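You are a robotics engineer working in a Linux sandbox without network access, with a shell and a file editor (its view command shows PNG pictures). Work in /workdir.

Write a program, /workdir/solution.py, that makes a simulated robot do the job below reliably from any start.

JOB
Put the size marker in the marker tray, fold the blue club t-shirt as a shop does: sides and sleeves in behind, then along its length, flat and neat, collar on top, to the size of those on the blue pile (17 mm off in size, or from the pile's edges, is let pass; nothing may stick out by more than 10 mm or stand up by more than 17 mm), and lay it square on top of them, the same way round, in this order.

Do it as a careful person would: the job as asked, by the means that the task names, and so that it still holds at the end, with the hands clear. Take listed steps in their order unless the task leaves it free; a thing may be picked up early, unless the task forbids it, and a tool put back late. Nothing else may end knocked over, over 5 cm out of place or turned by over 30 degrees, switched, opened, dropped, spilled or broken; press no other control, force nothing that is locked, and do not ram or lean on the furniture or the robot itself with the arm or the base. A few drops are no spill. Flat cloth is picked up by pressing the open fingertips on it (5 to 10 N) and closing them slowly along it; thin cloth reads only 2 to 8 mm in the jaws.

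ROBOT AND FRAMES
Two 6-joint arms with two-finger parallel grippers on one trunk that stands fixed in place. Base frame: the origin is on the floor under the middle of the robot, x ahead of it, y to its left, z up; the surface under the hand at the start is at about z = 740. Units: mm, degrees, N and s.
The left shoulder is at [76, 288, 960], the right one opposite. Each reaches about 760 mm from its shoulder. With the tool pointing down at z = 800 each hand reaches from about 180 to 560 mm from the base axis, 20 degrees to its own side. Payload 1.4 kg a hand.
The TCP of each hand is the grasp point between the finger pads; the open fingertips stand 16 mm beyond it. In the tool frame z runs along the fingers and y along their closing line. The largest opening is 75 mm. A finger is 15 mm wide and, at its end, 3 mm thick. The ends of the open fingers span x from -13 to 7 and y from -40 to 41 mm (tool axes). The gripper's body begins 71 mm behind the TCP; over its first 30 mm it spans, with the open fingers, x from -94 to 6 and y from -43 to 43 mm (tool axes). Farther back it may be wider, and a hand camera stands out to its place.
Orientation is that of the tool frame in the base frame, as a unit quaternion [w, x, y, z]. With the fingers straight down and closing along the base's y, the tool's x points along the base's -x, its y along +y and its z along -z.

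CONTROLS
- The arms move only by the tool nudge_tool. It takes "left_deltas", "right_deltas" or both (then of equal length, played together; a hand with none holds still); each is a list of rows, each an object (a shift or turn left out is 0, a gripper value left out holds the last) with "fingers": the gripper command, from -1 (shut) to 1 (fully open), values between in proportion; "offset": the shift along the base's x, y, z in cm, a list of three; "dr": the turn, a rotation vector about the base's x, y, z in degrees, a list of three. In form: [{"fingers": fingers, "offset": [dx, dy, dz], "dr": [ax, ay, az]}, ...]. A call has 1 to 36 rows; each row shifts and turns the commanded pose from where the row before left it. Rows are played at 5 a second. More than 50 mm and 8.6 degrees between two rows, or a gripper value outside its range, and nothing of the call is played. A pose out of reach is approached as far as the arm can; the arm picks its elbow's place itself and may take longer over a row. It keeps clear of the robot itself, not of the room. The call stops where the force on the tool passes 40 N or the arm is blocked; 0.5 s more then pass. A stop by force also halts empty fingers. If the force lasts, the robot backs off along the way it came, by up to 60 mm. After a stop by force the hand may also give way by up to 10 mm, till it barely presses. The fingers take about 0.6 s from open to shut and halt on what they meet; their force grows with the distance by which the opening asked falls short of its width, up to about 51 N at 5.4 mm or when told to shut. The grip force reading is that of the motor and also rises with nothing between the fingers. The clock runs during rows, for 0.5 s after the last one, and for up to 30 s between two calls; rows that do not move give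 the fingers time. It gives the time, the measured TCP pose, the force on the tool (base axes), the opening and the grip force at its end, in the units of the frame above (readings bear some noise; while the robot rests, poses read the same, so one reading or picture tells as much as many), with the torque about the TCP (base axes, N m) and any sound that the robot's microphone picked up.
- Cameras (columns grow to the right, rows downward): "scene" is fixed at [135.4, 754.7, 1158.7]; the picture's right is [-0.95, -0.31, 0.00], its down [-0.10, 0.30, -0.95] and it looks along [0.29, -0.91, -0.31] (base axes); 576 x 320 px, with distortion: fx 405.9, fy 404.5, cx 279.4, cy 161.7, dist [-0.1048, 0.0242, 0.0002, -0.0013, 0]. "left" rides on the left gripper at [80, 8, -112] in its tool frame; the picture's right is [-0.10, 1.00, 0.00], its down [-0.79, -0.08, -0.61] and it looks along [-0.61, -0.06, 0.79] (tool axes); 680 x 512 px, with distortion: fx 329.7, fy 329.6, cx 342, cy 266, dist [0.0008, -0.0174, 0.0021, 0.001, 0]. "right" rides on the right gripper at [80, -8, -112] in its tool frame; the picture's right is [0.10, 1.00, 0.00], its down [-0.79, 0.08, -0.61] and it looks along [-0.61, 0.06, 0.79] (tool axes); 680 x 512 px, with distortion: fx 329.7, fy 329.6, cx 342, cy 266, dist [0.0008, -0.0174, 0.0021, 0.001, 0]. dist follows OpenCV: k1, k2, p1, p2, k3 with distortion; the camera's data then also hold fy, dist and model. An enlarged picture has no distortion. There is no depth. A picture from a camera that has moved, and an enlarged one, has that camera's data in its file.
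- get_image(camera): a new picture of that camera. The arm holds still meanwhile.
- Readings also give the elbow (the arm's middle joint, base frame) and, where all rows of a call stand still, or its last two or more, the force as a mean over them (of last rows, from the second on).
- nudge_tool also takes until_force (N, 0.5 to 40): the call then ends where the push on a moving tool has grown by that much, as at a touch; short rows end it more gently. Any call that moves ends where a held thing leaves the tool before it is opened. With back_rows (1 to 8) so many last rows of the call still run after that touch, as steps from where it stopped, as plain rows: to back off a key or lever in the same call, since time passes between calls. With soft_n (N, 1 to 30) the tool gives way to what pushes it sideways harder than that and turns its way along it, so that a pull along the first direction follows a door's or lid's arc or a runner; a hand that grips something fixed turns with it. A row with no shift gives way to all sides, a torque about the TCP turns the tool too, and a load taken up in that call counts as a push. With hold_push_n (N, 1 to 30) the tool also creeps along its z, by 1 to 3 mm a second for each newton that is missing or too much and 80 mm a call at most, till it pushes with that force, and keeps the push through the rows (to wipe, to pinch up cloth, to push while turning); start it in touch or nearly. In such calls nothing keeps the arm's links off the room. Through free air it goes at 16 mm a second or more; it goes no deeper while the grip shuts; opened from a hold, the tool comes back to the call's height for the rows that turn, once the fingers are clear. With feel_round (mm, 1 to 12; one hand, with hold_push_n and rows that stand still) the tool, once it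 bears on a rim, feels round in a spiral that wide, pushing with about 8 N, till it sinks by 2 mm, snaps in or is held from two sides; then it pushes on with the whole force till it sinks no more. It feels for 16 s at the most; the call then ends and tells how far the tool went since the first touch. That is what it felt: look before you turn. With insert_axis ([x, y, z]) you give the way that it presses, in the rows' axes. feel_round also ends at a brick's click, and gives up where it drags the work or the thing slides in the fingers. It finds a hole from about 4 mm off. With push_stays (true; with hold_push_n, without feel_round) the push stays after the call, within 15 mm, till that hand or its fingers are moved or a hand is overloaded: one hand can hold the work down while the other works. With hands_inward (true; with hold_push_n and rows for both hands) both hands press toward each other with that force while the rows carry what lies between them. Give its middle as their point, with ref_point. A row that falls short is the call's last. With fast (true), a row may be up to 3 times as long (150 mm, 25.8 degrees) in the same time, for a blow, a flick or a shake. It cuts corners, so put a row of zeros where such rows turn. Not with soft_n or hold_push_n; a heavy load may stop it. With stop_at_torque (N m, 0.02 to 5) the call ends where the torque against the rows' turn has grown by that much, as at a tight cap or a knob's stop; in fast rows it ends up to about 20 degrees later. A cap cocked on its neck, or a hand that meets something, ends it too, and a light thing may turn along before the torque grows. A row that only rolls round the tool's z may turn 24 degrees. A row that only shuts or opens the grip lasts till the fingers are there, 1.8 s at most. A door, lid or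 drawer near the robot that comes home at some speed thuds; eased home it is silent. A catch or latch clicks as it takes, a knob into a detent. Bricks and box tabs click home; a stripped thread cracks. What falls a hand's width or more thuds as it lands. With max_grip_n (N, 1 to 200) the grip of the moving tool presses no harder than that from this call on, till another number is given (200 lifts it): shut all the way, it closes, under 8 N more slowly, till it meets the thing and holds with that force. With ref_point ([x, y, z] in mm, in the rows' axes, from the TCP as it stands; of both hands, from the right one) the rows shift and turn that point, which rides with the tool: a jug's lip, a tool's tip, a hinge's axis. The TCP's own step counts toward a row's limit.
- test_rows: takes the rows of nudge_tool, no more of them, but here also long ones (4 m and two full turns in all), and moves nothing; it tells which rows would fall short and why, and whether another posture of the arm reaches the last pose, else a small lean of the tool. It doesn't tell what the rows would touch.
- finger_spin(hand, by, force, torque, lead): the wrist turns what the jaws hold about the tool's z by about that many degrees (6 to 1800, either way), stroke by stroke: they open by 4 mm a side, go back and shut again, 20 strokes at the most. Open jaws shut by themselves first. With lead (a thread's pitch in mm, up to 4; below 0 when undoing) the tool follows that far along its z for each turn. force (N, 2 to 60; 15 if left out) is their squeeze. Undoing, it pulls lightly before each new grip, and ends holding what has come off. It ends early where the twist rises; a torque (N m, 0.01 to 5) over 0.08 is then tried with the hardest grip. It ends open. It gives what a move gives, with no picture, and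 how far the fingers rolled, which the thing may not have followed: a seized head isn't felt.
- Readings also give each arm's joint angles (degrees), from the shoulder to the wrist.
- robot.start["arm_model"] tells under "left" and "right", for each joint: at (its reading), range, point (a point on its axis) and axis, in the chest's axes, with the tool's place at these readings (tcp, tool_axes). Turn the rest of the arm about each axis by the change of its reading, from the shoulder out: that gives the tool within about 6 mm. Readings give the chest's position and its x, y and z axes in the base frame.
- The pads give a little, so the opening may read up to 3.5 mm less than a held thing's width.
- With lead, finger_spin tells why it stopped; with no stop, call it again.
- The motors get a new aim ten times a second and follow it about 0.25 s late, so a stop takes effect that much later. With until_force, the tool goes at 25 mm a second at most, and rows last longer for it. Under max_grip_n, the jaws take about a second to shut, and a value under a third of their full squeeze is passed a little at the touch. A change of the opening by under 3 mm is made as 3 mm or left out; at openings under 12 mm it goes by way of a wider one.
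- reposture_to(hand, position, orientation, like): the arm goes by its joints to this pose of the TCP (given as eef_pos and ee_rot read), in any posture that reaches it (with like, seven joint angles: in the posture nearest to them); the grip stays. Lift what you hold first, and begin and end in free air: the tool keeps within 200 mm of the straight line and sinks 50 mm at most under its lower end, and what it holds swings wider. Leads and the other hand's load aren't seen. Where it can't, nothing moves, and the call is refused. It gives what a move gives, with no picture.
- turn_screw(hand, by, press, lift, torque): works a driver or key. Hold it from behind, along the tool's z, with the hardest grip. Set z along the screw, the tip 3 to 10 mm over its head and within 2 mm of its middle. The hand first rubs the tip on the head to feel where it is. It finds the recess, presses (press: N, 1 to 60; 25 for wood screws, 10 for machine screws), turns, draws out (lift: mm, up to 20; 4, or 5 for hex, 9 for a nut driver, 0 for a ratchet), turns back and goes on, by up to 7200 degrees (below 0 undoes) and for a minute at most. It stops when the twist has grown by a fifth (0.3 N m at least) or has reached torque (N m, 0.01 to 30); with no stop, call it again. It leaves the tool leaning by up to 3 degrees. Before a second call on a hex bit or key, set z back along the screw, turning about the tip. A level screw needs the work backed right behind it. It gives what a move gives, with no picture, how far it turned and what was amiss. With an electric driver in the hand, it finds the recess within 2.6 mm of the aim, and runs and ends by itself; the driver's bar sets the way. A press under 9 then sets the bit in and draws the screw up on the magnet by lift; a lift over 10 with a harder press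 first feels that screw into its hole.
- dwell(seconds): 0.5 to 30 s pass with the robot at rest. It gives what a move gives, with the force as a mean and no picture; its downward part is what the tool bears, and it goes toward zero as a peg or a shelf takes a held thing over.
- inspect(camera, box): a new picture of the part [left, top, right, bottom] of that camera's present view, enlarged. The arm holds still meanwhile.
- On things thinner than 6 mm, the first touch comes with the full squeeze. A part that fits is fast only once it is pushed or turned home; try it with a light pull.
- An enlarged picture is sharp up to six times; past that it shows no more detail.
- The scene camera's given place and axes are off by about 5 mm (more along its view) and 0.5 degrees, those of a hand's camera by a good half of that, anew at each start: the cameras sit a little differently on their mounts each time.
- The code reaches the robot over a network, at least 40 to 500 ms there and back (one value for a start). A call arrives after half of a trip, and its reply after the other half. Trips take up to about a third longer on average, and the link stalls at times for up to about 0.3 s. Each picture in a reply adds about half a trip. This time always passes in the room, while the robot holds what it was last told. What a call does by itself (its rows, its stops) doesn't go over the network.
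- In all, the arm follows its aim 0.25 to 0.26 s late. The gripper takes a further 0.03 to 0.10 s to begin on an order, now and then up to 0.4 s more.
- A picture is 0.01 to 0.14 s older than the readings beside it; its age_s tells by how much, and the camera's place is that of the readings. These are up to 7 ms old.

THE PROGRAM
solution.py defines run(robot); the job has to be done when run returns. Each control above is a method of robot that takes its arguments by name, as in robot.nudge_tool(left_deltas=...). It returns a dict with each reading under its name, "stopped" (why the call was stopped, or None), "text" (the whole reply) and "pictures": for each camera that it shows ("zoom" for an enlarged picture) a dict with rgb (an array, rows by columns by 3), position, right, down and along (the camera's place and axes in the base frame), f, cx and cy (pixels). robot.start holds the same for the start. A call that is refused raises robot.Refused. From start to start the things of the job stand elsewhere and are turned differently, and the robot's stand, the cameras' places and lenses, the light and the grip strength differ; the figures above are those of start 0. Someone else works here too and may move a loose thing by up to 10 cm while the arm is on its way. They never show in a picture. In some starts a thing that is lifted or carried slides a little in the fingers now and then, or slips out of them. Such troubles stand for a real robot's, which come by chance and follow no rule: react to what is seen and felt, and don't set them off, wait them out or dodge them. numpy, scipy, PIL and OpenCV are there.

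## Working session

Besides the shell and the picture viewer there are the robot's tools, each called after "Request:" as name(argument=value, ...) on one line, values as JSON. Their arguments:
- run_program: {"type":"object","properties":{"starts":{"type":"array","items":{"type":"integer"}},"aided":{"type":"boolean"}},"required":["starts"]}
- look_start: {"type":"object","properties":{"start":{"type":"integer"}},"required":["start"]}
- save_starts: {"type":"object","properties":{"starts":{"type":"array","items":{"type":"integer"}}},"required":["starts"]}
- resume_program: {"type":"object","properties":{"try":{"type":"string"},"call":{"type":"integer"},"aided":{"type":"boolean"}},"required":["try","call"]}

Start 0 reads:
time_s: 0.0
left_eef_pos: [326.9, 69.7, 953.2]
left_ee_rot: [0.001, 0.006, 1.0, -0.006]
left_ft_force: [-0.5, 0.2, 0.4]
left_ft_torque: [0.0, 0.0, 0.0]
left_gripper_width: 75.1
left_grip_force: 0.0
left_joint angles: [36.4, 25.3, 0.0, 79.7, 74.5, 89.4, 35.7]
left_elbow: [166.9, 221.0, 1199.0]
right_eef_pos: [278.5, -184.5, 1011.8]
right_ee_rot: [0.001, -0.004, 1.0, 0.005]
right_ft_force: [-0.2, 0.3, -0.1]
right_ft_torque: [0.01, 0.0, 0.01]
right_gripper_width: 75.1
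right_grip_force: 0.1
right_joint angles: [23.5, 3.2, 0.0, 94.1, 82.4, 89.5, 23.1]
right_elbow: [91.9, -286.1, 1223.9]
chest position: [-0.1, -0.1, 960.0]
chest axes: [[1.0, -0.0002, 0.0], [0.0002, 1.0, 0.0], [0.0, 0.0, 1.0]]
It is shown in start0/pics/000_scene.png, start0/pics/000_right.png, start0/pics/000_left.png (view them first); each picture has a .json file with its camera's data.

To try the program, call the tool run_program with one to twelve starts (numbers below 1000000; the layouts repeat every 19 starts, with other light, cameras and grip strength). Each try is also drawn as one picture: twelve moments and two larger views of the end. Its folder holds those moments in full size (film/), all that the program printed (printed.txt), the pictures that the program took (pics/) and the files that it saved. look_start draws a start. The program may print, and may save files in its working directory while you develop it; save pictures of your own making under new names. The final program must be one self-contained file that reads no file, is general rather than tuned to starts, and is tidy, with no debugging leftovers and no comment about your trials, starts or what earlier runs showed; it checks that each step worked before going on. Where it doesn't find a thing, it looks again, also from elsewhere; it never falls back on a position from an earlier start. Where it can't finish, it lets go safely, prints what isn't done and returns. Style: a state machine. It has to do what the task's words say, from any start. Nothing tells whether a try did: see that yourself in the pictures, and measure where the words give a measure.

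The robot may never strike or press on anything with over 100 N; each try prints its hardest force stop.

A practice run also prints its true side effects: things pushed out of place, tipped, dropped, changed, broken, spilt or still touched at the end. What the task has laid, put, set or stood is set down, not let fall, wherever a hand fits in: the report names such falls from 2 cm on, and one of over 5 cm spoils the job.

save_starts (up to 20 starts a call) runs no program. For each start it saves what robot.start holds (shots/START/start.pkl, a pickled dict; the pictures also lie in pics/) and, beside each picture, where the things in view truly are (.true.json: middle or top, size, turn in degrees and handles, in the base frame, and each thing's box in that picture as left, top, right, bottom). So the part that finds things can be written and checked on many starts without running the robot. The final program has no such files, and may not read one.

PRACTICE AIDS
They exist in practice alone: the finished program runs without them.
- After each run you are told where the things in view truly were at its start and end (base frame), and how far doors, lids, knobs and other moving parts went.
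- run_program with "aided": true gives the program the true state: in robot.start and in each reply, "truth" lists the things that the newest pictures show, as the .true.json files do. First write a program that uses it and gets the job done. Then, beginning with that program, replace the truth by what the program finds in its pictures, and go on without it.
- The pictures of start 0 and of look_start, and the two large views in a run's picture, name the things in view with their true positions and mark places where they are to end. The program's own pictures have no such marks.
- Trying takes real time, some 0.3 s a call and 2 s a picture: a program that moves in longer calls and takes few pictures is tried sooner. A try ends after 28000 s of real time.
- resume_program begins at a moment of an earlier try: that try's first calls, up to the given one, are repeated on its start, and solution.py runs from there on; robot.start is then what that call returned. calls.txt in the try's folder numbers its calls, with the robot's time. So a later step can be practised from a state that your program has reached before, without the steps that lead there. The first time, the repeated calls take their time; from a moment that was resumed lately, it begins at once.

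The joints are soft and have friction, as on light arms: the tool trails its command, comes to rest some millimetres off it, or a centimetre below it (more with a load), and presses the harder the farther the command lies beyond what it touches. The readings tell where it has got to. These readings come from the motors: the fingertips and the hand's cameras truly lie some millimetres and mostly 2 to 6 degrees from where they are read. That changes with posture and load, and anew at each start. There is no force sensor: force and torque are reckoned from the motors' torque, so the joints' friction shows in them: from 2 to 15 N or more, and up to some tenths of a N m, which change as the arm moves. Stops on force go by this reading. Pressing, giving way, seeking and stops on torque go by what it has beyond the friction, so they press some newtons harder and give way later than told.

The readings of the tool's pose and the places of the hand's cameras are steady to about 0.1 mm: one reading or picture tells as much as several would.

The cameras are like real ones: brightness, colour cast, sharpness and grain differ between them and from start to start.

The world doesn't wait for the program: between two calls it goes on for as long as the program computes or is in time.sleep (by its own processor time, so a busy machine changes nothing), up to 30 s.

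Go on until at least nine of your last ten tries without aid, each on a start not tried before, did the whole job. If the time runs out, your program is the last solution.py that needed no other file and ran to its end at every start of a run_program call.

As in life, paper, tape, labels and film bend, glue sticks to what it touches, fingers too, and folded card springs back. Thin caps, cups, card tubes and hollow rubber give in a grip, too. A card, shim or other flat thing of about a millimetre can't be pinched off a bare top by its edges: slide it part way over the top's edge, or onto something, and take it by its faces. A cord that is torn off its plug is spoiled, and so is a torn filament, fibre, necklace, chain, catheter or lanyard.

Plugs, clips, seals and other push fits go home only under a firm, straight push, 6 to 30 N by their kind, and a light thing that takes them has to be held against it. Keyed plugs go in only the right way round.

```bash
cd /workdir && ls -laR . | head -50 && cat start0/pics/*.json; nproc; free -g; python3 -c "import cv2, numpy, scipy; print(cv2.__version__, numpy.__version__, scipy.__version__)"
```

```text
.:
total 16
drwxr-xr-x  4 agent agent 4096 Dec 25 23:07 .
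drwxr-xr-x 22 root  root  4096 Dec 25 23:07 ..
drwxr-xr-x  2 agent agent 4096 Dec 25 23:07 pics
drwxr-xr-x  3 agent agent 4096 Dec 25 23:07 start0

./pics:
total 8
drwxr-xr-x 2 agent agent 4096 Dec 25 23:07 .
drwxr-xr-x 4 agent agent 4096 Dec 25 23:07 ..

./start0:
total 12
drwxr-xr-x 3 agent agent 4096 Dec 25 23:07 .
drwxr-xr-x 4 agent agent 4096 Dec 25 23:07 ..
drwxr-xr-x 2 agent agent 4096 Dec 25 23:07 pics

./start0/pics:
total 1120
drwxr-xr-x 2 agent agent   4096 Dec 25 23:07 .
drwxr-xr-x 3 agent agent   4096 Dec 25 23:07 ..
-rw-r--r-- 1 agent agent    272 Jan  1  1970 000_left.json
-rw-r--r-- 1 agent agent 479942 Jan  1  1970 000_left.png
-rw-r--r-- 1 agent agent    273 Jan  1  1970 000_right.json
-rw-r--r-- 1 agent agent 413326 Jan  1  1970 000_right.png
-rw-r--r-- 1 agent agent    274 Jan  1  1970 000_scene.json
-rw-r--r-- 1 agent agent 228177 Jan  1  1970 000_scene.png
{"position": [247.2, 79.0, 1065.8], "right": [0.108, 0.9941, -0.0126], "down": [0.7839, -0.0773, 0.616], "along": [0.6114, -0.0764, -0.7877], "f": 329.7, "cx": 342.0, "cy": 266.0, "fy": 329.6, "dist": [0.0008, -0.0174, 0.0021, 0.001, 0], "model": "radial", "age_s": 0.043}{"position": [197.9, -193.7, 1123.2], "right": [-0.1064, 0.9942, 0.0098], "down": [0.7837, 0.0778, 0.6163], "along": [0.612, 0.0732, -0.7874], "f": 329.7, "cx": 342.0, "cy": 266.0, "fy": 329.6, "dist": [0.0008, -0.0174, 0.0021, 0.001, 0], "model": "radial", "age_s": 0.019}{"position": [135.4, 754.7, 1158.7], "right": [-0.9522, -0.3056, 0.0], "down": [-0.095, 0.2959, -0.9505], "along": [0.2904, -0.905, -0.3108], "f": 405.9, "cx": 279.4, "cy": 161.7, "fy": 404.5, "dist": [-0.1048, 0.0242, 0.0002, -0.0013, 0], "model": "radial", "age_s": 0.124}2
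               total        used        free      shared  buff/cache   available
Mem:               3           0           3           0           0           3
Swap:              0           0           0
4.12.0 2.3.5 1.16.1
```

View /workdir/start0/pics/000_scene.png

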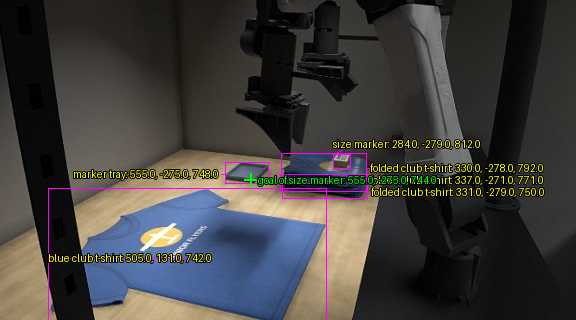

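View /workdir/start0/pics/000_right.png

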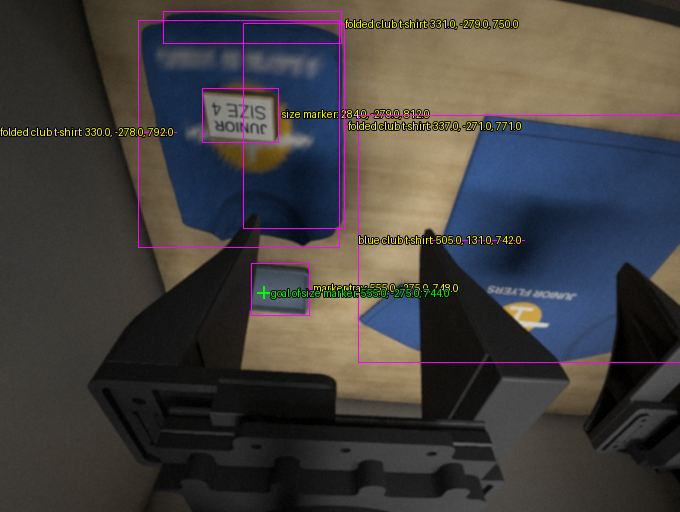

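View /workdir/start0/pics/000_left.png

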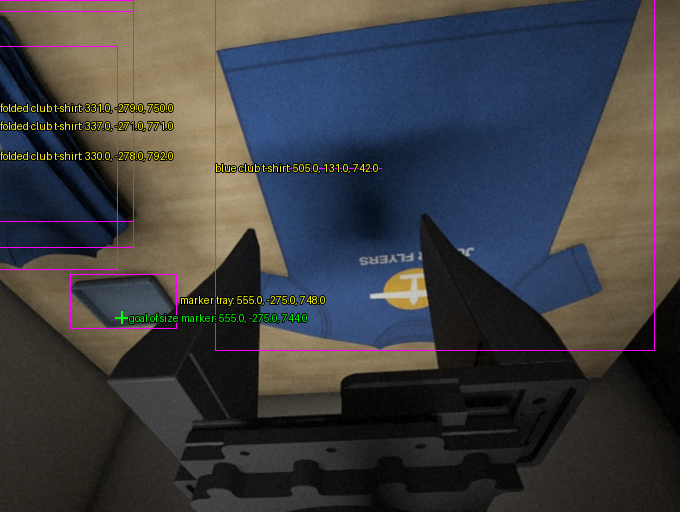

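Request:
save_starts(starts=[0,1,2,3,4,5,6,7,8,9,10,11,12,13,14,15,16,17,18])

```text
shots/0: start.pkl, pics/000_scene.true.json, pics/000_right.true.json, pics/000_left.true.json
shots/1: start.pkl, pics/000_scene.true.json, pics/000_right.true.json, pics/000_left.true.json
shots/2: start.pkl, pics/000_scene.true.json, pics/000_right.true.json, pics/000_left.true.json
shots/3: start.pkl, pics/000_scene.true.json, pics/000_right.true.json, pics/000_left.true.json
shots/4: start.pkl, pics/000_scene.true.json, pics/000_right.true.json, pics/000_left.true.json
shots/5: start.pkl, pics/000_scene.true.json, pics/000_right.true.json, pics/000_left.true.json
shots/6: start.pkl, pics/000_scene.true.json, pics/000_right.true.json, pics/000_left.true.json
shots/7: start.pkl, pics/000_scene.true.json, pics/000_right.true.json, pics/000_left.true.json
shots/8: start.pkl, pics/000_scene.true.json, pics/000_right.true.json, pics/000_left.true.json
shots/9: start.pkl, pics/000_scene.true.json, pics/000_right.true.json, pics/000_left.true.json
shots/10: start.pkl, pics/000_scene.true.json, pics/000_right.true.json, pics/000_left.true.json
shots/11: start.pkl, pics/000_scene.true.json, pics/000_right.true.json, pics/000_left.true.json
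shots/12: start.pkl, pics/000_scene.true.json, pics/000_right.true.json, pics/000_left.true.json
shots/13: start.pkl, pics/000_scene.true.json, pics/000_right.true.json, pics/000_left.true.json
shots/14: start.pkl, pics/000_scene.true.json, pics/000_right.true.json, pics/000_left.true.json
shots/15: start.pkl, pics/000_scene.true.json, pics/000_right.true.json, pics/000_left.true.json
shots/16: start.pkl, pics/000_scene.true.json, pics/000_right.true.json, pics/000_left.true.json
shots/17: start.pkl, pics/000_scene.true.json, pics/000_right.true.json, pics/000_left.true.json
shots/18: start.pkl, pics/000_scene.true.json, pics/000_right.true.json, pics/000_left.true.json
```

```bash
cd /workdir && ls shots/0 shots/0/pics; cat shots/0/pics/000_scene.true.json; echo; python3 -c "
import pickle
s=pickle.load(open('shots/0/start.pkl','rb'))
for k,v in s.items():
    if k=='pictures':
        for c,p in v.items():
            print(c,{a:(b if a!='rgb' else b.shape) for a,b in p.items()})
    else: print(k,repr(v))
"
```

```text
shots/0:
pics
start.pkl

shots/0/pics:
000_left.json
000_left.png
000_left.true.json
000_right.json
000_right.png
000_right.true.json
000_scene.json
000_scene.png
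000_scene.true.json
{"time_s": 0.0, "things": [{"name": "size marker", "centre": [284.0, -279.0, 812.0], "size": [60.0, 38.0, 20.0], "yaw": -88.0, "tilt": 0, "foot_top_z": [802.0, 822.0], "box": [333, 154, 350, 168]}, {"name": "tray", "top": [555.0, -275.0, 744.0], "size": [112.0, 82.0], "yaw": -90.0}, {"name": "blue club t-shirt", "centre": [505.0, 131.0, 742.0], "corners": [[621.0, -121.0, 743.0], [619.0, 384.0, 743.0], [273.0, 297.0, 742.0], [274.0, -36.0, 742.0]], "top_z": 748.0, "own_corners": [[273.0, 297.0, 742.0], [274.0, -36.0, 742.0], [621.0, -121.0, 743.0], [619.0, 384.0, 743.0]], "lies_open": 1.0, "neck": [708.0, 132.0, 742.0], "box": [48, 188, 326, 324]}, {"name": "folded club t-shirt", "centre": [330.0, -278.0, 792.0], "size": [189.0, 229.0, 21.0], "yaw": -88.0, "tilt": 0, "foot_top_z": [782.0, 802.0], "box": [281, 153, 366, 183]}, {"name": "folded club t-shirt", "centre": [337.0, -271.0, 771.0], "size": [189.0, 229.0, 21.0], "yaw": -87.0, "tilt": 0, "foot_top_z": [758.0, 783.0], "box": [280, 174, 366, 191]}, {"name": "folded club t-shirt", "centre": [331.0, -279.0, 750.0], "size": [189.0, 229.0, 21.0], "yaw": -90.0, "tilt": 0, "foot_top_z": [738.0, 762.0], "box": [282, 174, 367, 198]}, {"name": "marker tray", "centre": [555.0, -275.0, 748.0], "size": [120.0, 90.0, 16.0], "yaw": -90.0, "tilt": 0, "foot_top_z": [740.0, 756.0], "box": [225, 162, 268, 183]}]}
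stopped None
text 'time_s: 0.0\nleft_eef_pos: [326.9, 69.7, 953.2]\nleft_ee_rot: [0.001, 0.006, 1.0, -0.006]\nleft_ft_force: [-0.5, 0.2, 0.4]\nleft_ft_torque: [0.0, 0.0, 0.0]\nleft_gripper_width: 75.1\nleft_grip_force: 0.0\nleft_joint angles: [36.4, 25.3, 0.0, 79.7, 74.5, 89.4, 35.7]\nleft_elbow: [166.9, 221.0, 1199.0]\nright_eef_pos: [278.5, -184.5, 1011.8]\nright_ee_rot: [0.001, -0.004, 1.0, 0.005]\nright_ft_force: [-0.2, 0.3, -0.1]\nright_ft_torque: [0.01, 0.0, 0.01]\nright_gripper_width: 75.1\nright_grip_force: 0.1\nright_joint angles: [23.5, 3.2, 0.0, 94.1, 82.4, 89.5, 23.1]\nright_elbow: [91.9, -286.1, 1223.9]\nchest position: [-0.1, -0.1, 960.0]\nchest axes: [[1.0, -0.0002, 0.0], [0.0002, 1.0, 0.0], [0.0, 0.0, 1.0]]'
time_s 0.0
left_eef_pos [326.9, 69.7, 953.2]
left_ee_rot [0.001, 0.006, 1.0, -0.006]
left_ft_force [-0.5, 0.2, 0.4]
left_ft_torque [0.0, 0.0, 0.0]
left_gripper_width 75.1
left_grip_force 0.0
left_joint angles [36.4, 25.3, 0.0, 79.7, 74.5, 89.4, 35.7]
left_elbow [166.9, 221.0, 1199.0]
right_eef_pos [278.5, -184.5, 1011.8]
right_ee_rot [0.001, -0.004, 1.0, 0.005]
right_ft_force [-0.2, 0.3, -0.1]
right_ft_torque [0.01, 0.0, 0.01]
right_gripper_width 75.1
right_grip_force 0.1
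right_joint angles [23.5, 3.2, 0.0, 94.1, 82.4, 89.5, 23.1]
right_elbow [91.9, -286.1, 1223.9]
chest position [-0.1, -0.1, 960.0]
chest axes [[1.0, -0.0002, 0.0], [0.0002, 1.0, 0.0], [0.0, 0.0, 1.0]]
scene {'position': array([ 135.4,  754.7, 1158.7]), 'right': array([-0.9522, -0.3056,  0.    ]), 'down': array([-0.095 ,  0.2959, -0.9505]), 'along': array([ 0.2904, -0.905 , -0.3108]), 'f': 405.9, 'cx': 279.4, 'cy': 161.7, 'fy': 404.5, 'dist': array([-0.1048,  0.0242,  0.0002, -0.0013,  0.    ]), 'model': 'radial', 'age_s': 0.124, 'rgb': (320, 576, 3)}
right {'position': array([ 197.9, -193.7, 1123.2]), 'right': array([-0.1064,  0.9942,  0.0098]), 'down': array([0.7837, 0.0778, 0.6163]), 'along': array([ 0.612 ,  0.0732, -0.7874]), 'f': 329.7, 'cx': 342.0, 'cy': 266.0, 'fy': 329.6, 'dist': array([ 0.0008, -0.0174,  0.0021,  0.001 ,  0.    ]), 'model': 'radial', 'age_s': 0.019, 'rgb': (512, 680, 3)}
left {'position': array([ 247.2,   79. , 1065.8]), 'right': array([ 0.108 ,  0.9941, -0.0126]), 'down': array([ 0.7839, -0.0773,  0.616 ]), 'along': array([ 0.6114, -0.0764, -0.7877]), 'f': 329.7, 'cx': 342.0, 'cy': 266.0, 'fy': 329.6, 'dist': array([ 0.0008, -0.0174,  0.0021,  0.001 ,  0.    ]), 'model': 'radial', 'age_s': 0.043, 'rgb': (512, 680, 3)}
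arm_model {'left': {'at': [36.36, 25.26, 0.0, 79.69, 74.55, 89.45, 35.72], 'range': [[-148.0, 173.0], [-88.0, 118.0], [0.0, 0.0], [2.0, 175.0], [-88.0, 88.0], [2.0, 178.0], [-118.0, 118.0]], 'point': [[60.0, 300.0, -40.9], [76.1, 288.1, 0.0], [76.1, 288.1, 0.0], [166.8, 221.3, 238.8], [369.9, 71.8, 233.5], [402.2, 48.1, 159.9], [370.5, 71.0, 124.2]], 'axis': [[0.0, 0.0, -1.0], [0.5928, 0.8053, 0.0], [0.0, 0.0, 0.0], [0.5928, 0.8053, 0.0], [0.5928, 0.8053, 0.0], [0.8053, -0.5928, 0.0088], [-0.0014, 0.013, 0.9999]], 'slides': [False, False, False, False, False, False, False], 'tcp': [326.7, 69.8, -6.8], 'tool_axes': [[-0.9999, 0.0113, -0.0016], [0.0113, 0.9999, -0.013], [0.0014, -0.013, -0.9999]]}, 'right': {'at': [23.54, 3.18, 0.0, 94.09, 82.36, 89.49, 23.06], 'range': [[-148.0, 173.0], [-88.0, 118.0], [0.0, 0.0], [2.0, 175.0], [-88.0, 88.0], [2.0, 178.0], [-118.0, 118.0]], 'point': [[60.0, -300.0, -40.9], [78.3, -292.0, 0.0], [78.3, -292.0, 0.0], [91.8, -286.1, 263.6], [321.5, -186.0, 292.1], [358.2, -170.1, 218.4], [322.0, -185.5, 182.8]], 'axis': [[0.0, 0.0, 1.0], [-0.3995, 0.9167, 0.0], [0.0, 0.0, 0.0], [-0.3995, 0.9167, 0.0], [-0.3995, 0.9167, 0.0], [-0.9167, -0.3995, -0.0064], [0.0023, 0.0106, -0.9999]], 'slides': [False, False, False, False, False, False, False], 'tcp': [278.4, -184.5, 51.7], 'tool_axes': [[-1.0, -0.0085, -0.0024], [-0.0085, 0.9999, 0.0106], [0.0023, 0.0106, -0.9999]]}}
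```

```bash
cd /workdir && python3 -c "
import json,pickle
for i in range(19):
    seen={}
    for c in ['scene','left','right']:
        t=json.load(open(f'shots/{i}/pics/000_{c}.true.json'))
        for o in (t if isinstance(t,list) else t.get('things',t)):
            seen[json.dumps({k:v for k,v in o.items() if k!='box'})]=1
    s=pickle.load(open(f'shots/{i}/start.pkl','rb'))
    print(i,s['left_eef_pos'],s['right_eef_pos'],s['pictures']['scene']['position'])
    for k in seen: print('   ',k)
" | cut -c1-260
```

```text
0 [326.9, 69.7, 953.2] [278.5, -184.5, 1011.8] [ 135.4  754.7 1158.7]
    {"name": "size marker", "centre": [284.0, -279.0, 812.0], "size": [60.0, 38.0, 20.0], "yaw": -88.0, "tilt": 0, "foot_top_z": [802.0, 822.0]}
    {"name": "tray", "top": [555.0, -275.0, 744.0], "size": [112.0, 82.0], "yaw": -90.0}
    {"name": "blue club t-shirt", "centre": [505.0, 131.0, 742.0], "corners": [[621.0, -121.0, 743.0], [619.0, 384.0, 743.0], [273.0, 297.0, 742.0], [274.0, -36.0, 742.0]], "top_z": 748.0, "own_corners": [[273.0, 297.0, 742.0], [274.0, -36.0, 742.0], [621.0, -
    {"name": "folded club t-shirt", "centre": [330.0, -278.0, 792.0], "size": [189.0, 229.0, 21.0], "yaw": -88.0, "tilt": 0, "foot_top_z": [782.0, 802.0]}
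    {"name": "folded club t-shirt", "centre": [337.0, -271.0, 771.0], "size": [189.0, 229.0, 21.0], "yaw": -87.0, "tilt": 0, "foot_top_z": [758.0, 783.0]}
    {"name": "folded club t-shirt", "centre": [331.0, -279.0, 750.0], "size": [189.0, 229.0, 21.0], "yaw": -90.0, "tilt": 0, "foot_top_z": [738.0, 762.0]}
    {"name": "marker tray", "centre": [555.0, -275.0, 748.0], "size": [120.0, 90.0, 16.0], "yaw": -90.0, "tilt": 0, "foot_top_z": [740.0, 756.0]}
1 [256.5, 93.2, 1020.7] [342.9, -196.3, 952.6] [  30.8  694.4 1211.6]
    {"name": "size marker", "centre": [302.0, -280.0, 812.0], "size": [60.0, 38.0, 20.0], "yaw": -77.0, "tilt": 0, "foot_top_z": [802.0, 822.0]}
    {"name": "tray", "top": [555.0, -275.0, 744.0], "size": [112.0, 82.0], "yaw": -90.0}
    {"name": "blue club t-shirt", "centre": [430.0, 162.0, 742.0], "corners": [[568.0, -78.0, 743.0], [521.0, 424.0, 743.0], [184.0, 307.0, 742.0], [215.0, -25.0, 742.0]], "top_z": 748.0, "own_corners": [[184.0, 307.0, 742.0], [215.0, -25.0, 742.0], [568.0, -7
    {"name": "folded club t-shirt", "centre": [347.0, -270.0, 792.0], "size": [189.0, 229.0, 21.0], "yaw": -76.0, "tilt": 0, "foot_top_z": [782.0, 802.0]}
    {"name": "folded club t-shirt", "centre": [352.0, -261.0, 771.0], "size": [189.0, 229.0, 21.0], "yaw": -75.0, "tilt": 0, "foot_top_z": [758.0, 783.0]}
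    {"name": "folded club t-shirt", "centre": [348.0, -266.0, 750.0], "size": [189.0, 229.0, 21.0], "yaw": -78.0, "tilt": 0, "foot_top_z": [738.0, 762.0]}
    {"name": "marker tray", "centre": [555.0, -275.0, 748.0], "size": [120.0, 90.0, 16.0], "yaw": -90.0, "tilt": 0, "foot_top_z": [740.0, 756.0]}
2 [264.6, 66.3, 1004.2] [343.1, -196.2, 952.6] [ 201.5  772.3 1140.2]
    {"name": "size marker", "centre": [253.0, -257.0, 812.0], "size": [60.0, 38.0, 20.0], "yaw": -92.0, "tilt": 0, "foot_top_z": [802.0, 822.0]}
    {"name": "tray", "top": [505.0, -275.0, 744.0], "size": [112.0, 82.0], "yaw": -90.0}
    {"name": "blue club t-shirt", "centre": [412.0, 132.0, 742.0], "corners": [[528.0, -120.0, 743.0], [526.0, 385.0, 743.0], [180.0, 298.0, 742.0], [181.0, -35.0, 742.0]], "top_z": 748.0, "own_corners": [[180.0, 298.0, 742.0], [181.0, -35.0, 742.0], [528.0, -
    {"name": "folded club t-shirt", "centre": [299.0, -260.0, 792.0], "size": [189.0, 229.0, 21.0], "yaw": -92.0, "tilt": 0, "foot_top_z": [782.0, 802.0]}
    {"name": "folded club t-shirt", "centre": [304.0, -256.0, 771.0], "size": [189.0, 229.0, 21.0], "yaw": -91.0, "tilt": 0, "foot_top_z": [758.0, 783.0]}
    {"name": "folded club t-shirt", "centre": [298.0, -264.0, 750.0], "size": [189.0, 229.0, 21.0], "yaw": -94.0, "tilt": 0, "foot_top_z": [738.0, 762.0]}
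    {"name": "marker tray", "centre": [505.0, -275.0, 748.0], "size": [120.0, 90.0, 16.0], "yaw": -90.0, "tilt": 0, "foot_top_z": [740.0, 756.0]}
3 [273.0, 31.3, 987.5] [304.9, -251.5, 993.2] [ 303.5  732.5 1153.6]
    {"name": "size marker", "centre": [292.0, -254.0, 812.0], "size": [60.0, 38.0, 20.0], "yaw": -92.0, "tilt": 0, "foot_top_z": [802.0, 822.0]}
    {"name": "tray", "top": [555.0, -325.0, 744.0], "size": [112.0, 82.0], "yaw": -90.0}
    {"name": "blue club t-shirt", "centre": [484.0, 123.0, 742.0], "corners": [[629.0, 359.0, 743.0], [275.0, 318.0, 742.0], [234.0, -13.0, 742.0], [566.0, -141.0, 743.0]], "top_z": 748.0, "own_corners": [[275.0, 318.0, 742.0], [234.0, -13.0, 742.0], [566.0, -
    {"name": "folded club t-shirt", "centre": [337.0, -256.0, 792.0], "size": [189.0, 229.0, 21.0], "yaw": -92.0, "tilt": 0, "foot_top_z": [782.0, 802.0]}
    {"name": "folded club t-shirt", "centre": [343.0, -252.0, 771.0], "size": [189.0, 229.0, 21.0], "yaw": -90.0, "tilt": 0, "foot_top_z": [758.0, 783.0]}
    {"name": "folded club t-shirt", "centre": [337.0, -260.0, 750.0], "size": [189.0, 229.0, 21.0], "yaw": -93.0, "tilt": 0, "foot_top_z": [738.0, 762.0]}
    {"name": "marker tray", "centre": [555.0, -325.0, 748.0], "size": [120.0, 90.0, 16.0], "yaw": -90.0, "tilt": 0, "foot_top_z": [740.0, 756.0]}
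4 [274.2, 4.6, 952.4] [349.2, -265.5, 952.0] [ 304.5  686.4 1187.8]
    {"name": "size marker", "centre": [328.0, -300.0, 812.0], "size": [60.0, 38.0, 20.0], "yaw": -87.0, "tilt": 0, "foot_top_z": [802.0, 822.0]}
    {"name": "tray", "top": [605.0, -375.0, 744.0], "size": [112.0, 82.0], "yaw": -90.0}
    {"name": "blue club t-shirt", "centre": [513.0, 96.0, 742.0], "corners": [[665.0, -136.0, 743.0], [588.0, 363.0, 743.0], [259.0, 225.0, 742.0], [309.0, -104.0, 742.0]], "top_z": 748.0, "own_corners": [[259.0, 225.0, 742.0], [309.0, -104.0, 742.0], [665.0, 
    {"name": "folded club t-shirt", "centre": [373.0, -299.0, 792.0], "size": [189.0, 229.0, 21.0], "yaw": -87.0, "tilt": 0, "foot_top_z": [782.0, 802.0]}
    {"name": "folded club t-shirt", "centre": [381.0, -291.0, 771.0], "size": [189.0, 229.0, 21.0], "yaw": -86.0, "tilt": 0, "foot_top_z": [758.0, 783.0]}
    {"name": "folded club t-shirt", "centre": [376.0, -300.0, 750.0], "size": [189.0, 229.0, 21.0], "yaw": -89.0, "tilt": 0, "foot_top_z": [738.0, 762.0]}
    {"name": "marker tray", "centre": [605.0, -375.0, 748.0], "size": [120.0, 90.0, 16.0], "yaw": -90.0, "tilt": 0, "foot_top_z": [740.0, 756.0]}
5 [271.8, 37.1, 952.5] [292.9, -161.3, 992.6] [ 108.6  770.4 1100.5]
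    {"name": "size marker", "centre": [255.0, -299.0, 812.0], "size": [60.0, 38.0, 20.0], "yaw": -87.0, "tilt": 0, "foot_top_z": [802.0, 822.0]}
    {"name": "tray", "top": [505.0, -275.0, 744.0], "size": [112.0, 82.0], "yaw": -90.0}
    {"name": "blue club t-shirt", "centre": [429.0, 168.0, 742.0], "corners": [[538.0, -87.0, 743.0], [550.0, 417.0, 743.0], [202.0, 340.0, 742.0], [194.0, 7.0, 742.0]], "top_z": 749.0, "own_corners": [[202.0, 340.0, 742.0], [194.0, 7.0, 742.0], [538.0, -87.0,
    {"name": "folded club t-shirt", "centre": [300.0, -297.0, 792.0], "size": [189.0, 229.0, 21.0], "yaw": -87.0, "tilt": 0, "foot_top_z": [782.0, 802.0]}
    {"name": "folded club t-shirt", "centre": [307.0, -289.0, 771.0], "size": [189.0, 229.0, 21.0], "yaw": -86.0, "tilt": 0, "foot_top_z": [758.0, 783.0]}
    {"name": "folded club t-shirt", "centre": [302.0, -297.0, 750.0], "size": [189.0, 229.0, 21.0], "yaw": -88.0, "tilt": 0, "foot_top_z": [738.0, 762.0]}
    {"name": "marker tray", "centre": [505.0, -275.0, 748.0], "size": [120.0, 90.0, 16.0], "yaw": -90.0, "tilt": 0, "foot_top_z": [740.0, 756.0]}
6 [268.1, 62.0, 980.1] [337.3, -206.5, 952.2] [ 678.3  689.1 1079.8]
    {"name": "size marker", "centre": [256.0, -283.0, 812.0], "size": [60.0, 38.0, 20.0], "yaw": -97.0, "tilt": 0, "foot_top_z": [802.0, 822.0]}
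    {"name": "tray", "top": [505.0, -275.0, 744.0], "size": [112.0, 82.0], "yaw": -90.0}
    {"name": "blue club t-shirt", "centre": [464.0, 171.0, 742.0], "corners": [[663.0, -22.0, 743.0], [478.0, 448.0, 743.0], [187.0, 241.0, 742.0], [309.0, -69.0, 742.0]], "top_z": 749.0, "own_corners": [[187.0, 241.0, 742.0], [309.0, -69.0, 742.0], [663.0, -2
    {"name": "folded club t-shirt", "centre": [301.0, -289.0, 792.0], "size": [189.0, 229.0, 21.0], "yaw": -97.0, "tilt": 0, "foot_top_z": [782.0, 802.0]}
    {"name": "folded club t-shirt", "centre": [307.0, -290.0, 771.0], "size": [189.0, 229.0, 21.0], "yaw": -96.0, "tilt": 0, "foot_top_z": [758.0, 783.0]}
    {"name": "folded club t-shirt", "centre": [301.0, -297.0, 750.0], "size": [189.0, 229.0, 21.0], "yaw": -98.0, "tilt": 0, "foot_top_z": [738.0, 762.0]}
    {"name": "marker tray", "centre": [505.0, -275.0, 748.0], "size": [120.0, 90.0, 16.0], "yaw": -90.0, "tilt": 0, "foot_top_z": [740.0, 756.0]}
7 [321.4, 98.8, 952.5] [329.1, -219.1, 992.4] [  86.5  710.6 1075.1]
    {"name": "size marker", "centre": [295.0, -206.0, 812.0], "size": [60.0, 38.0, 20.0], "yaw": -95.0, "tilt": 0, "foot_top_z": [802.0, 822.0]}
    {"name": "tray", "top": [555.0, -325.0, 744.0], "size": [112.0, 82.0], "yaw": -90.0}
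    {"name": "blue club t-shirt", "centre": [477.0, 132.0, 742.0], "corners": [[610.0, -111.0, 743.0], [573.0, 393.0, 743.0], [234.0, 281.0, 742.0], [259.0, -51.0, 742.0]], "top_z": 748.0, "own_corners": [[234.0, 281.0, 742.0], [259.0, -51.0, 742.0], [610.0, -
    {"name": "folded club t-shirt", "centre": [340.0, -211.0, 792.0], "size": [189.0, 229.0, 21.0], "yaw": -95.0, "tilt": 0, "foot_top_z": [782.0, 802.0]}
    {"name": "folded club t-shirt", "centre": [346.0, -209.0, 771.0], "size": [189.0, 229.0, 21.0], "yaw": -94.0, "tilt": 0, "foot_top_z": [758.0, 783.0]}
    {"name": "folded club t-shirt", "centre": [340.0, -217.0, 750.0], "size": [189.0, 229.0, 21.0], "yaw": -96.0, "tilt": 0, "foot_top_z": [738.0, 762.0]}
    {"name": "marker tray", "centre": [555.0, -325.0, 748.0], "size": [120.0, 90.0, 16.0], "yaw": -90.0, "tilt": 0, "foot_top_z": [740.0, 756.0]}
8 [269.2, -52.6, 953.3] [227.0, -323.5, 1018.2] [-485.  -428.  1203.5]
    {"name": "size marker", "centre": [279.0, -558.0, 812.0], "size": [60.0, 38.0, 20.0], "yaw": -90.0, "tilt": 0, "foot_top_z": [802.0, 822.0]}
    {"name": "tray", "top": [555.0, -525.0, 744.0], "size": [112.0, 82.0], "yaw": -90.0}
    {"name": "blue club t-shirt", "centre": [437.0, -112.0, 742.0], "corners": [[587.0, -345.0, 743.0], [514.0, 154.0, 743.0], [184.0, 19.0, 742.0], [232.0, -310.0, 742.0]], "top_z": 749.0, "own_corners": [[184.0, 19.0, 742.0], [232.0, -310.0, 742.0], [587.0, 
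    {"name": "folded club t-shirt", "centre": [324.0, -559.0, 792.0], "size": [189.0, 229.0, 21.0], "yaw": -90.0, "tilt": 0, "foot_top_z": [782.0, 802.0]}
    {"name": "folded club t-shirt", "centre": [332.0, -554.0, 771.0], "size": [189.0, 229.0, 21.0], "yaw": -89.0, "tilt": 0, "foot_top_z": [758.0, 783.0]}
    {"name": "folded club t-shirt", "centre": [324.0, -562.0, 750.0], "size": [189.0, 229.0, 21.0], "yaw": -92.0, "tilt": 0, "foot_top_z": [738.0, 762.0]}
9 [264.2, 68.8, 1004.8] [338.7, -202.9, 952.7] [ 658.6  687.7 1052.9]
    {"name": "size marker", "centre": [297.0, -262.0, 812.0], "size": [60.0, 38.0, 20.0], "yaw": -86.0, "tilt": 0, "foot_top_z": [802.0, 822.0]}
    {"name": "tray", "top": [555.0, -325.0, 744.0], "size": [112.0, 82.0], "yaw": -90.0}
    {"name": "blue club t-shirt", "centre": [500.0, 104.0, 742.0], "corners": [[647.0, 339.0, 743.0], [292.0, 299.0, 742.0], [249.0, -31.0, 742.0], [581.0, -161.0, 743.0]], "top_z": 748.0, "own_corners": [[292.0, 299.0, 742.0], [249.0, -31.0, 742.0], [581.0, -
    {"name": "folded club t-shirt", "centre": [342.0, -259.0, 792.0], "size": [189.0, 229.0, 21.0], "yaw": -85.0, "tilt": 0, "foot_top_z": [782.0, 802.0]}
    {"name": "folded club t-shirt", "centre": [349.0, -250.0, 771.0], "size": [189.0, 229.0, 21.0], "yaw": -84.0, "tilt": 0, "foot_top_z": [758.0, 783.0]}
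    {"name": "folded club t-shirt", "centre": [344.0, -258.0, 750.0], "size": [189.0, 229.0, 21.0], "yaw": -87.0, "tilt": 0, "foot_top_z": [738.0, 762.0]}
    {"name": "marker tray", "centre": [555.0, -325.0, 748.0], "size": [120.0, 90.0, 16.0], "yaw": -90.0, "tilt": 0, "foot_top_z": [740.0, 756.0]}
10 [267.6, 55.4, 952.8] [297.1, -260.8, 1005.8] [  99.8  679.7 1223.2]
    {"name": "size marker", "centre": [303.0, -291.0, 812.0], "size": [60.0, 38.0, 20.0], "yaw": -96.0, "tilt": 0, "foot_top_z": [802.0, 822.0]}
    {"name": "tray", "top": [555.0, -325.0, 744.0], "size": [112.0, 82.0], "yaw": -90.0}
    {"name": "blue club t-shirt", "centre": [466.0, 71.0, 742.0], "corners": [[604.0, -169.0, 743.0], [556.0, 334.0, 743.0], [220.0, 215.0, 742.0], [252.0, -116.0, 742.0]], "top_z": 749.0, "own_corners": [[220.0, 215.0, 742.0], [252.0, -116.0, 742.0], [604.0, 
    {"name": "folded club t-shirt", "centre": [348.0, -297.0, 792.0], "size": [189.0, 229.0, 21.0], "yaw": -96.0, "tilt": 0, "foot_top_z": [782.0, 802.0]}
    {"name": "folded club t-shirt", "centre": [354.0, -296.0, 771.0], "size": [189.0, 229.0, 21.0], "yaw": -95.0, "tilt": 0, "foot_top_z": [758.0, 783.0]}
    {"name": "folded club t-shirt", "centre": [347.0, -304.0, 750.0], "size": [189.0, 229.0, 21.0], "yaw": -98.0, "tilt": 0, "foot_top_z": [738.0, 762.0]}
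    {"name": "marker tray", "centre": [555.0, -325.0, 748.0], "size": [120.0, 90.0, 16.0], "yaw": -90.0, "tilt": 0, "foot_top_z": [740.0, 756.0]}
11 [266.0, 63.4, 990.5] [322.1, -228.8, 952.4] [  96.9 1030.9 1308.9]
    {"name": "size marker", "centre": [300.0, -309.0, 812.0], "size": [60.0, 38.0, 20.0], "yaw": -80.0, "tilt": 0, "foot_top_z": [802.0, 822.0]}
    {"name": "tray", "top": [555.0, -325.0, 744.0], "size": [112.0, 82.0], "yaw": -90.0}
    {"name": "blue club t-shirt", "centre": [479.0, 115.0, 742.0], "corners": [[673.0, -83.0, 743.0], [500.0, 391.0, 743.0], [204.0, 192.0, 742.0], [319.0, -121.0, 742.0]], "top_z": 748.0, "own_corners": [[204.0, 192.0, 742.0], [319.0, -121.0, 742.0], [673.0, 
    {"name": "folded club t-shirt", "centre": [345.0, -302.0, 792.0], "size": [189.0, 229.0, 21.0], "yaw": -80.0, "tilt": 0, "foot_top_z": [782.0, 802.0]}
    {"name": "folded club t-shirt", "centre": [351.0, -291.0, 771.0], "size": [189.0, 229.0, 21.0], "yaw": -79.0, "tilt": 0, "foot_top_z": [758.0, 783.0]}
    {"name": "folded club t-shirt", "centre": [347.0, -298.0, 750.0], "size": [189.0, 229.0, 21.0], "yaw": -82.0, "tilt": 0, "foot_top_z": [738.0, 762.0]}
    {"name": "marker tray", "centre": [555.0, -325.0, 748.0], "size": [120.0, 90.0, 16.0], "yaw": -90.0, "tilt": 0, "foot_top_z": [740.0, 756.0]}
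12 [273.0, 31.5, 952.6] [312.6, -242.7, 1023.1] [  14.4  664.1 1172.9]
    {"name": "size marker", "centre": [303.0, -279.0, 812.0], "size": [60.0, 38.0, 20.0], "yaw": -105.0, "tilt": 0, "foot_top_z": [802.0, 822.0]}
    {"name": "tray", "top": [555.0, -325.0, 744.0], "size": [112.0, 82.0], "yaw": -90.0}
    {"name": "blue club t-shirt", "centre": [525.0, 110.0, 742.0], "corners": [[672.0, -126.0, 743.0], [606.0, 375.0, 743.0], [274.0, 245.0, 742.0], [317.0, -86.0, 742.0]], "top_z": 750.0, "own_corners": [[274.0, 245.0, 742.0], [317.0, -86.0, 742.0], [672.0, -
    {"name": "folded club t-shirt", "centre": [346.0, -291.0, 792.0], "size": [189.0, 229.0, 21.0], "yaw": -105.0, "tilt": 0, "foot_top_z": [782.0, 802.0]}
    {"name": "folded club t-shirt", "centre": [352.0, -293.0, 771.0], "size": [189.0, 229.0, 21.0], "yaw": -104.0, "tilt": 0, "foot_top_z": [758.0, 783.0]}
    {"name": "folded club t-shirt", "centre": [344.0, -296.0, 750.0], "size": [189.0, 229.0, 21.0], "yaw": -106.0, "tilt": 0, "foot_top_z": [738.0, 762.0]}
    {"name": "marker tray", "centre": [555.0, -325.0, 748.0], "size": [120.0, 90.0, 16.0], "yaw": -90.0, "tilt": 0, "foot_top_z": [740.0, 756.0]}
13 [266.5, 67.4, 990.2] [321.0, -231.4, 1001.6] [ 146.7  702.9 1228.3]
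    {"name": "size marker", "centre": [251.0, -256.0, 812.0], "size": [60.0, 38.0, 20.0], "yaw": -90.0, "tilt": 0, "foot_top_z": [802.0, 822.0]}
    {"name": "tray", "top": [505.0, -325.0, 744.0], "size": [112.0, 82.0], "yaw": -90.0}
    {"name": "blue club t-shirt", "centre": [451.0, 65.0, 742.0], "corners": [[583.0, -178.0, 743.0], [548.0, 325.0, 743.0], [208.0, 215.0, 742.0], [232.0, -117.0, 742.0]], "top_z": 748.0, "own_corners": [[208.0, 215.0, 742.0], [232.0, -117.0, 742.0], [583.0, 
    {"name": "folded club t-shirt", "centre": [296.0, -257.0, 792.0], "size": [189.0, 229.0, 21.0], "yaw": -90.0, "tilt": 0, "foot_top_z": [782.0, 802.0]}
    {"name": "folded club t-shirt", "centre": [304.0, -251.0, 771.0], "size": [189.0, 229.0, 21.0], "yaw": -89.0, "tilt": 0, "foot_top_z": [758.0, 783.0]}
    {"name": "folded club t-shirt", "centre": [296.0, -260.0, 750.0], "size": [189.0, 229.0, 21.0], "yaw": -91.0, "tilt": 0, "foot_top_z": [738.0, 762.0]}
    {"name": "marker tray", "centre": [505.0, -325.0, 748.0], "size": [120.0, 90.0, 16.0], "yaw": -90.0, "tilt": 0, "foot_top_z": [740.0, 756.0]}
14 [273.8, 24.1, 952.3] [305.0, -252.8, 1009.0] [ 626.7  682.8 1077.6]
    {"name": "size marker", "centre": [348.0, -388.0, 812.0], "size": [60.0, 38.0, 20.0], "yaw": -96.0, "tilt": 0, "foot_top_z": [802.0, 822.0]}
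    {"name": "tray", "top": [605.0, -375.0, 744.0], "size": [112.0, 82.0], "yaw": -90.0}
    {"name": "blue club t-shirt", "centre": [530.0, 53.0, 742.0], "corners": [[686.0, -176.0, 743.0], [600.0, 321.0, 743.0], [273.0, 177.0, 742.0], [331.0, -151.0, 742.0]], "top_z": 748.0, "own_corners": [[273.0, 177.0, 742.0], [331.0, -151.0, 742.0], [686.0, 
    {"name": "folded club t-shirt", "centre": [393.0, -393.0, 792.0], "size": [189.0, 229.0, 21.0], "yaw": -96.0, "tilt": 0, "foot_top_z": [782.0, 802.0]}
    {"name": "folded club t-shirt", "centre": [399.0, -393.0, 771.0], "size": [189.0, 229.0, 21.0], "yaw": -95.0, "tilt": 0, "foot_top_z": [758.0, 783.0]}
    {"name": "folded club t-shirt", "centre": [393.0, -400.0, 750.0], "size": [189.0, 229.0, 21.0], "yaw": -97.0, "tilt": 0, "foot_top_z": [738.0, 762.0]}
    {"name": "marker tray", "centre": [605.0, -375.0, 748.0], "size": [120.0, 90.0, 16.0], "yaw": -90.0, "tilt": 0, "foot_top_z": [740.0, 756.0]}
15 [273.4, 25.3, 986.1] [279.8, -182.7, 1027.7] [ 103.8  708.  1179.8]
    {"name": "size marker", "centre": [282.0, -316.0, 812.0], "size": [60.0, 38.0, 20.0], "yaw": -88.0, "tilt": 0, "foot_top_z": [802.0, 822.0]}
    {"name": "tray", "top": [555.0, -325.0, 744.0], "size": [112.0, 82.0], "yaw": -90.0}
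    {"name": "blue club t-shirt", "centre": [506.0, 99.0, 742.0], "corners": [[669.0, -125.0, 743.0], [568.0, 369.0, 743.0], [246.0, 216.0, 742.0], [313.0, -110.0, 742.0]], "top_z": 748.0, "own_corners": [[246.0, 216.0, 742.0], [313.0, -110.0, 742.0], [669.0, 
    {"name": "folded club t-shirt", "centre": [327.0, -315.0, 792.0], "size": [189.0, 229.0, 21.0], "yaw": -88.0, "tilt": 0, "foot_top_z": [782.0, 802.0]}
    {"name": "folded club t-shirt", "centre": [335.0, -307.0, 771.0], "size": [189.0, 229.0, 21.0], "yaw": -86.0, "tilt": 0, "foot_top_z": [758.0, 783.0]}
    {"name": "folded club t-shirt", "centre": [329.0, -316.0, 750.0], "size": [189.0, 229.0, 21.0], "yaw": -89.0, "tilt": 0, "foot_top_z": [738.0, 762.0]}
    {"name": "marker tray", "centre": [555.0, -325.0, 748.0], "size": [120.0, 90.0, 16.0], "yaw": -90.0, "tilt": 0, "foot_top_z": [740.0, 756.0]}
16 [324.9, 76.8, 952.9] [348.1, -186.4, 952.5] [ 100.8  746.5 1152.2]
    {"name": "size marker", "centre": [274.0, -232.0, 812.0], "size": [60.0, 38.0, 20.0], "yaw": -90.0, "tilt": 0, "foot_top_z": [802.0, 822.0]}
    {"name": "tray", "top": [555.0, -275.0, 744.0], "size": [112.0, 82.0], "yaw": -90.0}
    {"name": "blue club t-shirt", "centre": [478.0, 165.0, 742.0], "corners": [[595.0, -86.0, 743.0], [590.0, 418.0, 743.0], [245.0, 329.0, 742.0], [248.0, -4.0, 742.0]], "top_z": 748.0, "own_corners": [[245.0, 329.0, 742.0], [248.0, -4.0, 742.0], [595.0, -86.
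    {"name": "folded club t-shirt", "centre": [319.0, -234.0, 792.0], "size": [189.0, 229.0, 21.0], "yaw": -90.0, "tilt": 0, "foot_top_z": [782.0, 802.0]}
    {"name": "folded club t-shirt", "centre": [327.0, -228.0, 771.0], "size": [189.0, 229.0, 21.0], "yaw": -89.0, "tilt": 0, "foot_top_z": [758.0, 783.0]}
    {"name": "folded club t-shirt", "centre": [319.0, -237.0, 750.0], "size": [189.0, 229.0, 21.0], "yaw": -92.0, "tilt": 0, "foot_top_z": [738.0, 762.0]}
    {"name": "marker tray", "centre": [555.0, -275.0, 748.0], "size": [120.0, 90.0, 16.0], "yaw": -90.0, "tilt": 0, "foot_top_z": [740.0, 756.0]}
17 [264.5, 67.2, 971.8] [338.4, -301.1, 952.5] [ 663.7  679.5 1107.1]
    {"name": "size marker", "centre": [289.0, -290.0, 812.0], "size": [60.0, 38.0, 20.0], "yaw": -82.0, "tilt": 0, "foot_top_z": [802.0, 822.0]}
    {"name": "tray", "top": [555.0, -325.0, 744.0], "size": [112.0, 82.0], "yaw": -90.0}
    {"name": "blue club t-shirt", "centre": [470.0, 109.0, 742.0], "corners": [[631.0, -117.0, 743.0], [534.0, 378.0, 743.0], [211.0, 228.0, 742.0], [274.0, -98.0, 742.0]], "top_z": 748.0, "own_corners": [[211.0, 228.0, 742.0], [274.0, -98.0, 742.0], [631.0, -
    {"name": "folded club t-shirt", "centre": [334.0, -285.0, 792.0], "size": [189.0, 229.0, 21.0], "yaw": -82.0, "tilt": 0, "foot_top_z": [782.0, 802.0]}
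    {"name": "folded club t-shirt", "centre": [340.0, -274.0, 771.0], "size": [189.0, 229.0, 21.0], "yaw": -81.0, "tilt": 0, "foot_top_z": [758.0, 783.0]}
    {"name": "folded club t-shirt", "centre": [336.0, -282.0, 750.0], "size": [189.0, 229.0, 21.0], "yaw": -84.0, "tilt": 0, "foot_top_z": [738.0, 762.0]}
    {"name": "marker tray", "centre": [555.0, -325.0, 748.0], "size": [120.0, 90.0, 16.0], "yaw": -90.0, "tilt": 0, "foot_top_z": [740.0, 756.0]}
18 [268.4, 60.8, 993.4] [321.8, -276.8, 952.4] [ -45.3  964.2 1376.8]
    {"name": "size marker", "centre": [301.0, -294.0, 812.0], "size": [60.0, 38.0, 20.0], "yaw": -78.0, "tilt": 0, "foot_top_z": [802.0, 822.0]}
    {"name": "tray", "top": [555.0, -325.0, 744.0], "size": [112.0, 82.0], "yaw": -90.0}
    {"name": "blue club t-shirt", "centre": [471.0, 100.0, 742.0], "corners": [[608.0, -141.0, 743.0], [563.0, 362.0, 743.0], [226.0, 246.0, 742.0], [255.0, -86.0, 742.0]], "top_z": 748.0, "own_corners": [[226.0, 246.0, 742.0], [255.0, -86.0, 742.0], [608.0, -
    {"name": "folded club t-shirt", "centre": [346.0, -286.0, 792.0], "size": [189.0, 229.0, 21.0], "yaw": -78.0, "tilt": 0, "foot_top_z": [782.0, 802.0]}
    {"name": "folded club t-shirt", "centre": [351.0, -275.0, 771.0], "size": [189.0, 229.0, 21.0], "yaw": -77.0, "tilt": 0, "foot_top_z": [758.0, 783.0]}
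    {"name": "folded club t-shirt", "centre": [348.0, -282.0, 750.0], "size": [189.0, 229.0, 21.0], "yaw": -80.0, "tilt": 0, "foot_top_z": [738.0, 762.0]}
    {"name": "marker tray", "centre": [555.0, -325.0, 748.0], "size": [120.0, 90.0, 16.0], "yaw": -90.0, "tilt": 0, "foot_top_z": [740.0, 756.0]}
```

```bash
cd /workdir && mkdir -p tmp && python3 -c "
import cv2, numpy as np
for name,cam,w,h,cols in [('scene','scene',480,267,4),('left','left',380,286,5),('right','right',380,286,5)]:
    ims=[]
    for i in range(19):
        im=cv2.resize(cv2.imread(f'shots/{i}/pics/000_{cam}.png'),(w,h),interpolation=cv2.INTER_AREA)
        cv2.putText(im,str(i),(5,20),0,0.7,(0,255,0),2)
        ims.append(im)
    ims.append(np.zeros_like(ims[0]))
    cv2.imwrite(f'tmp/{name}.png',np.vstack([np.hstack(ims[r*cols:(r+1)*cols]) for r in range(20//cols)]))
"
```

```text
(no output)
```

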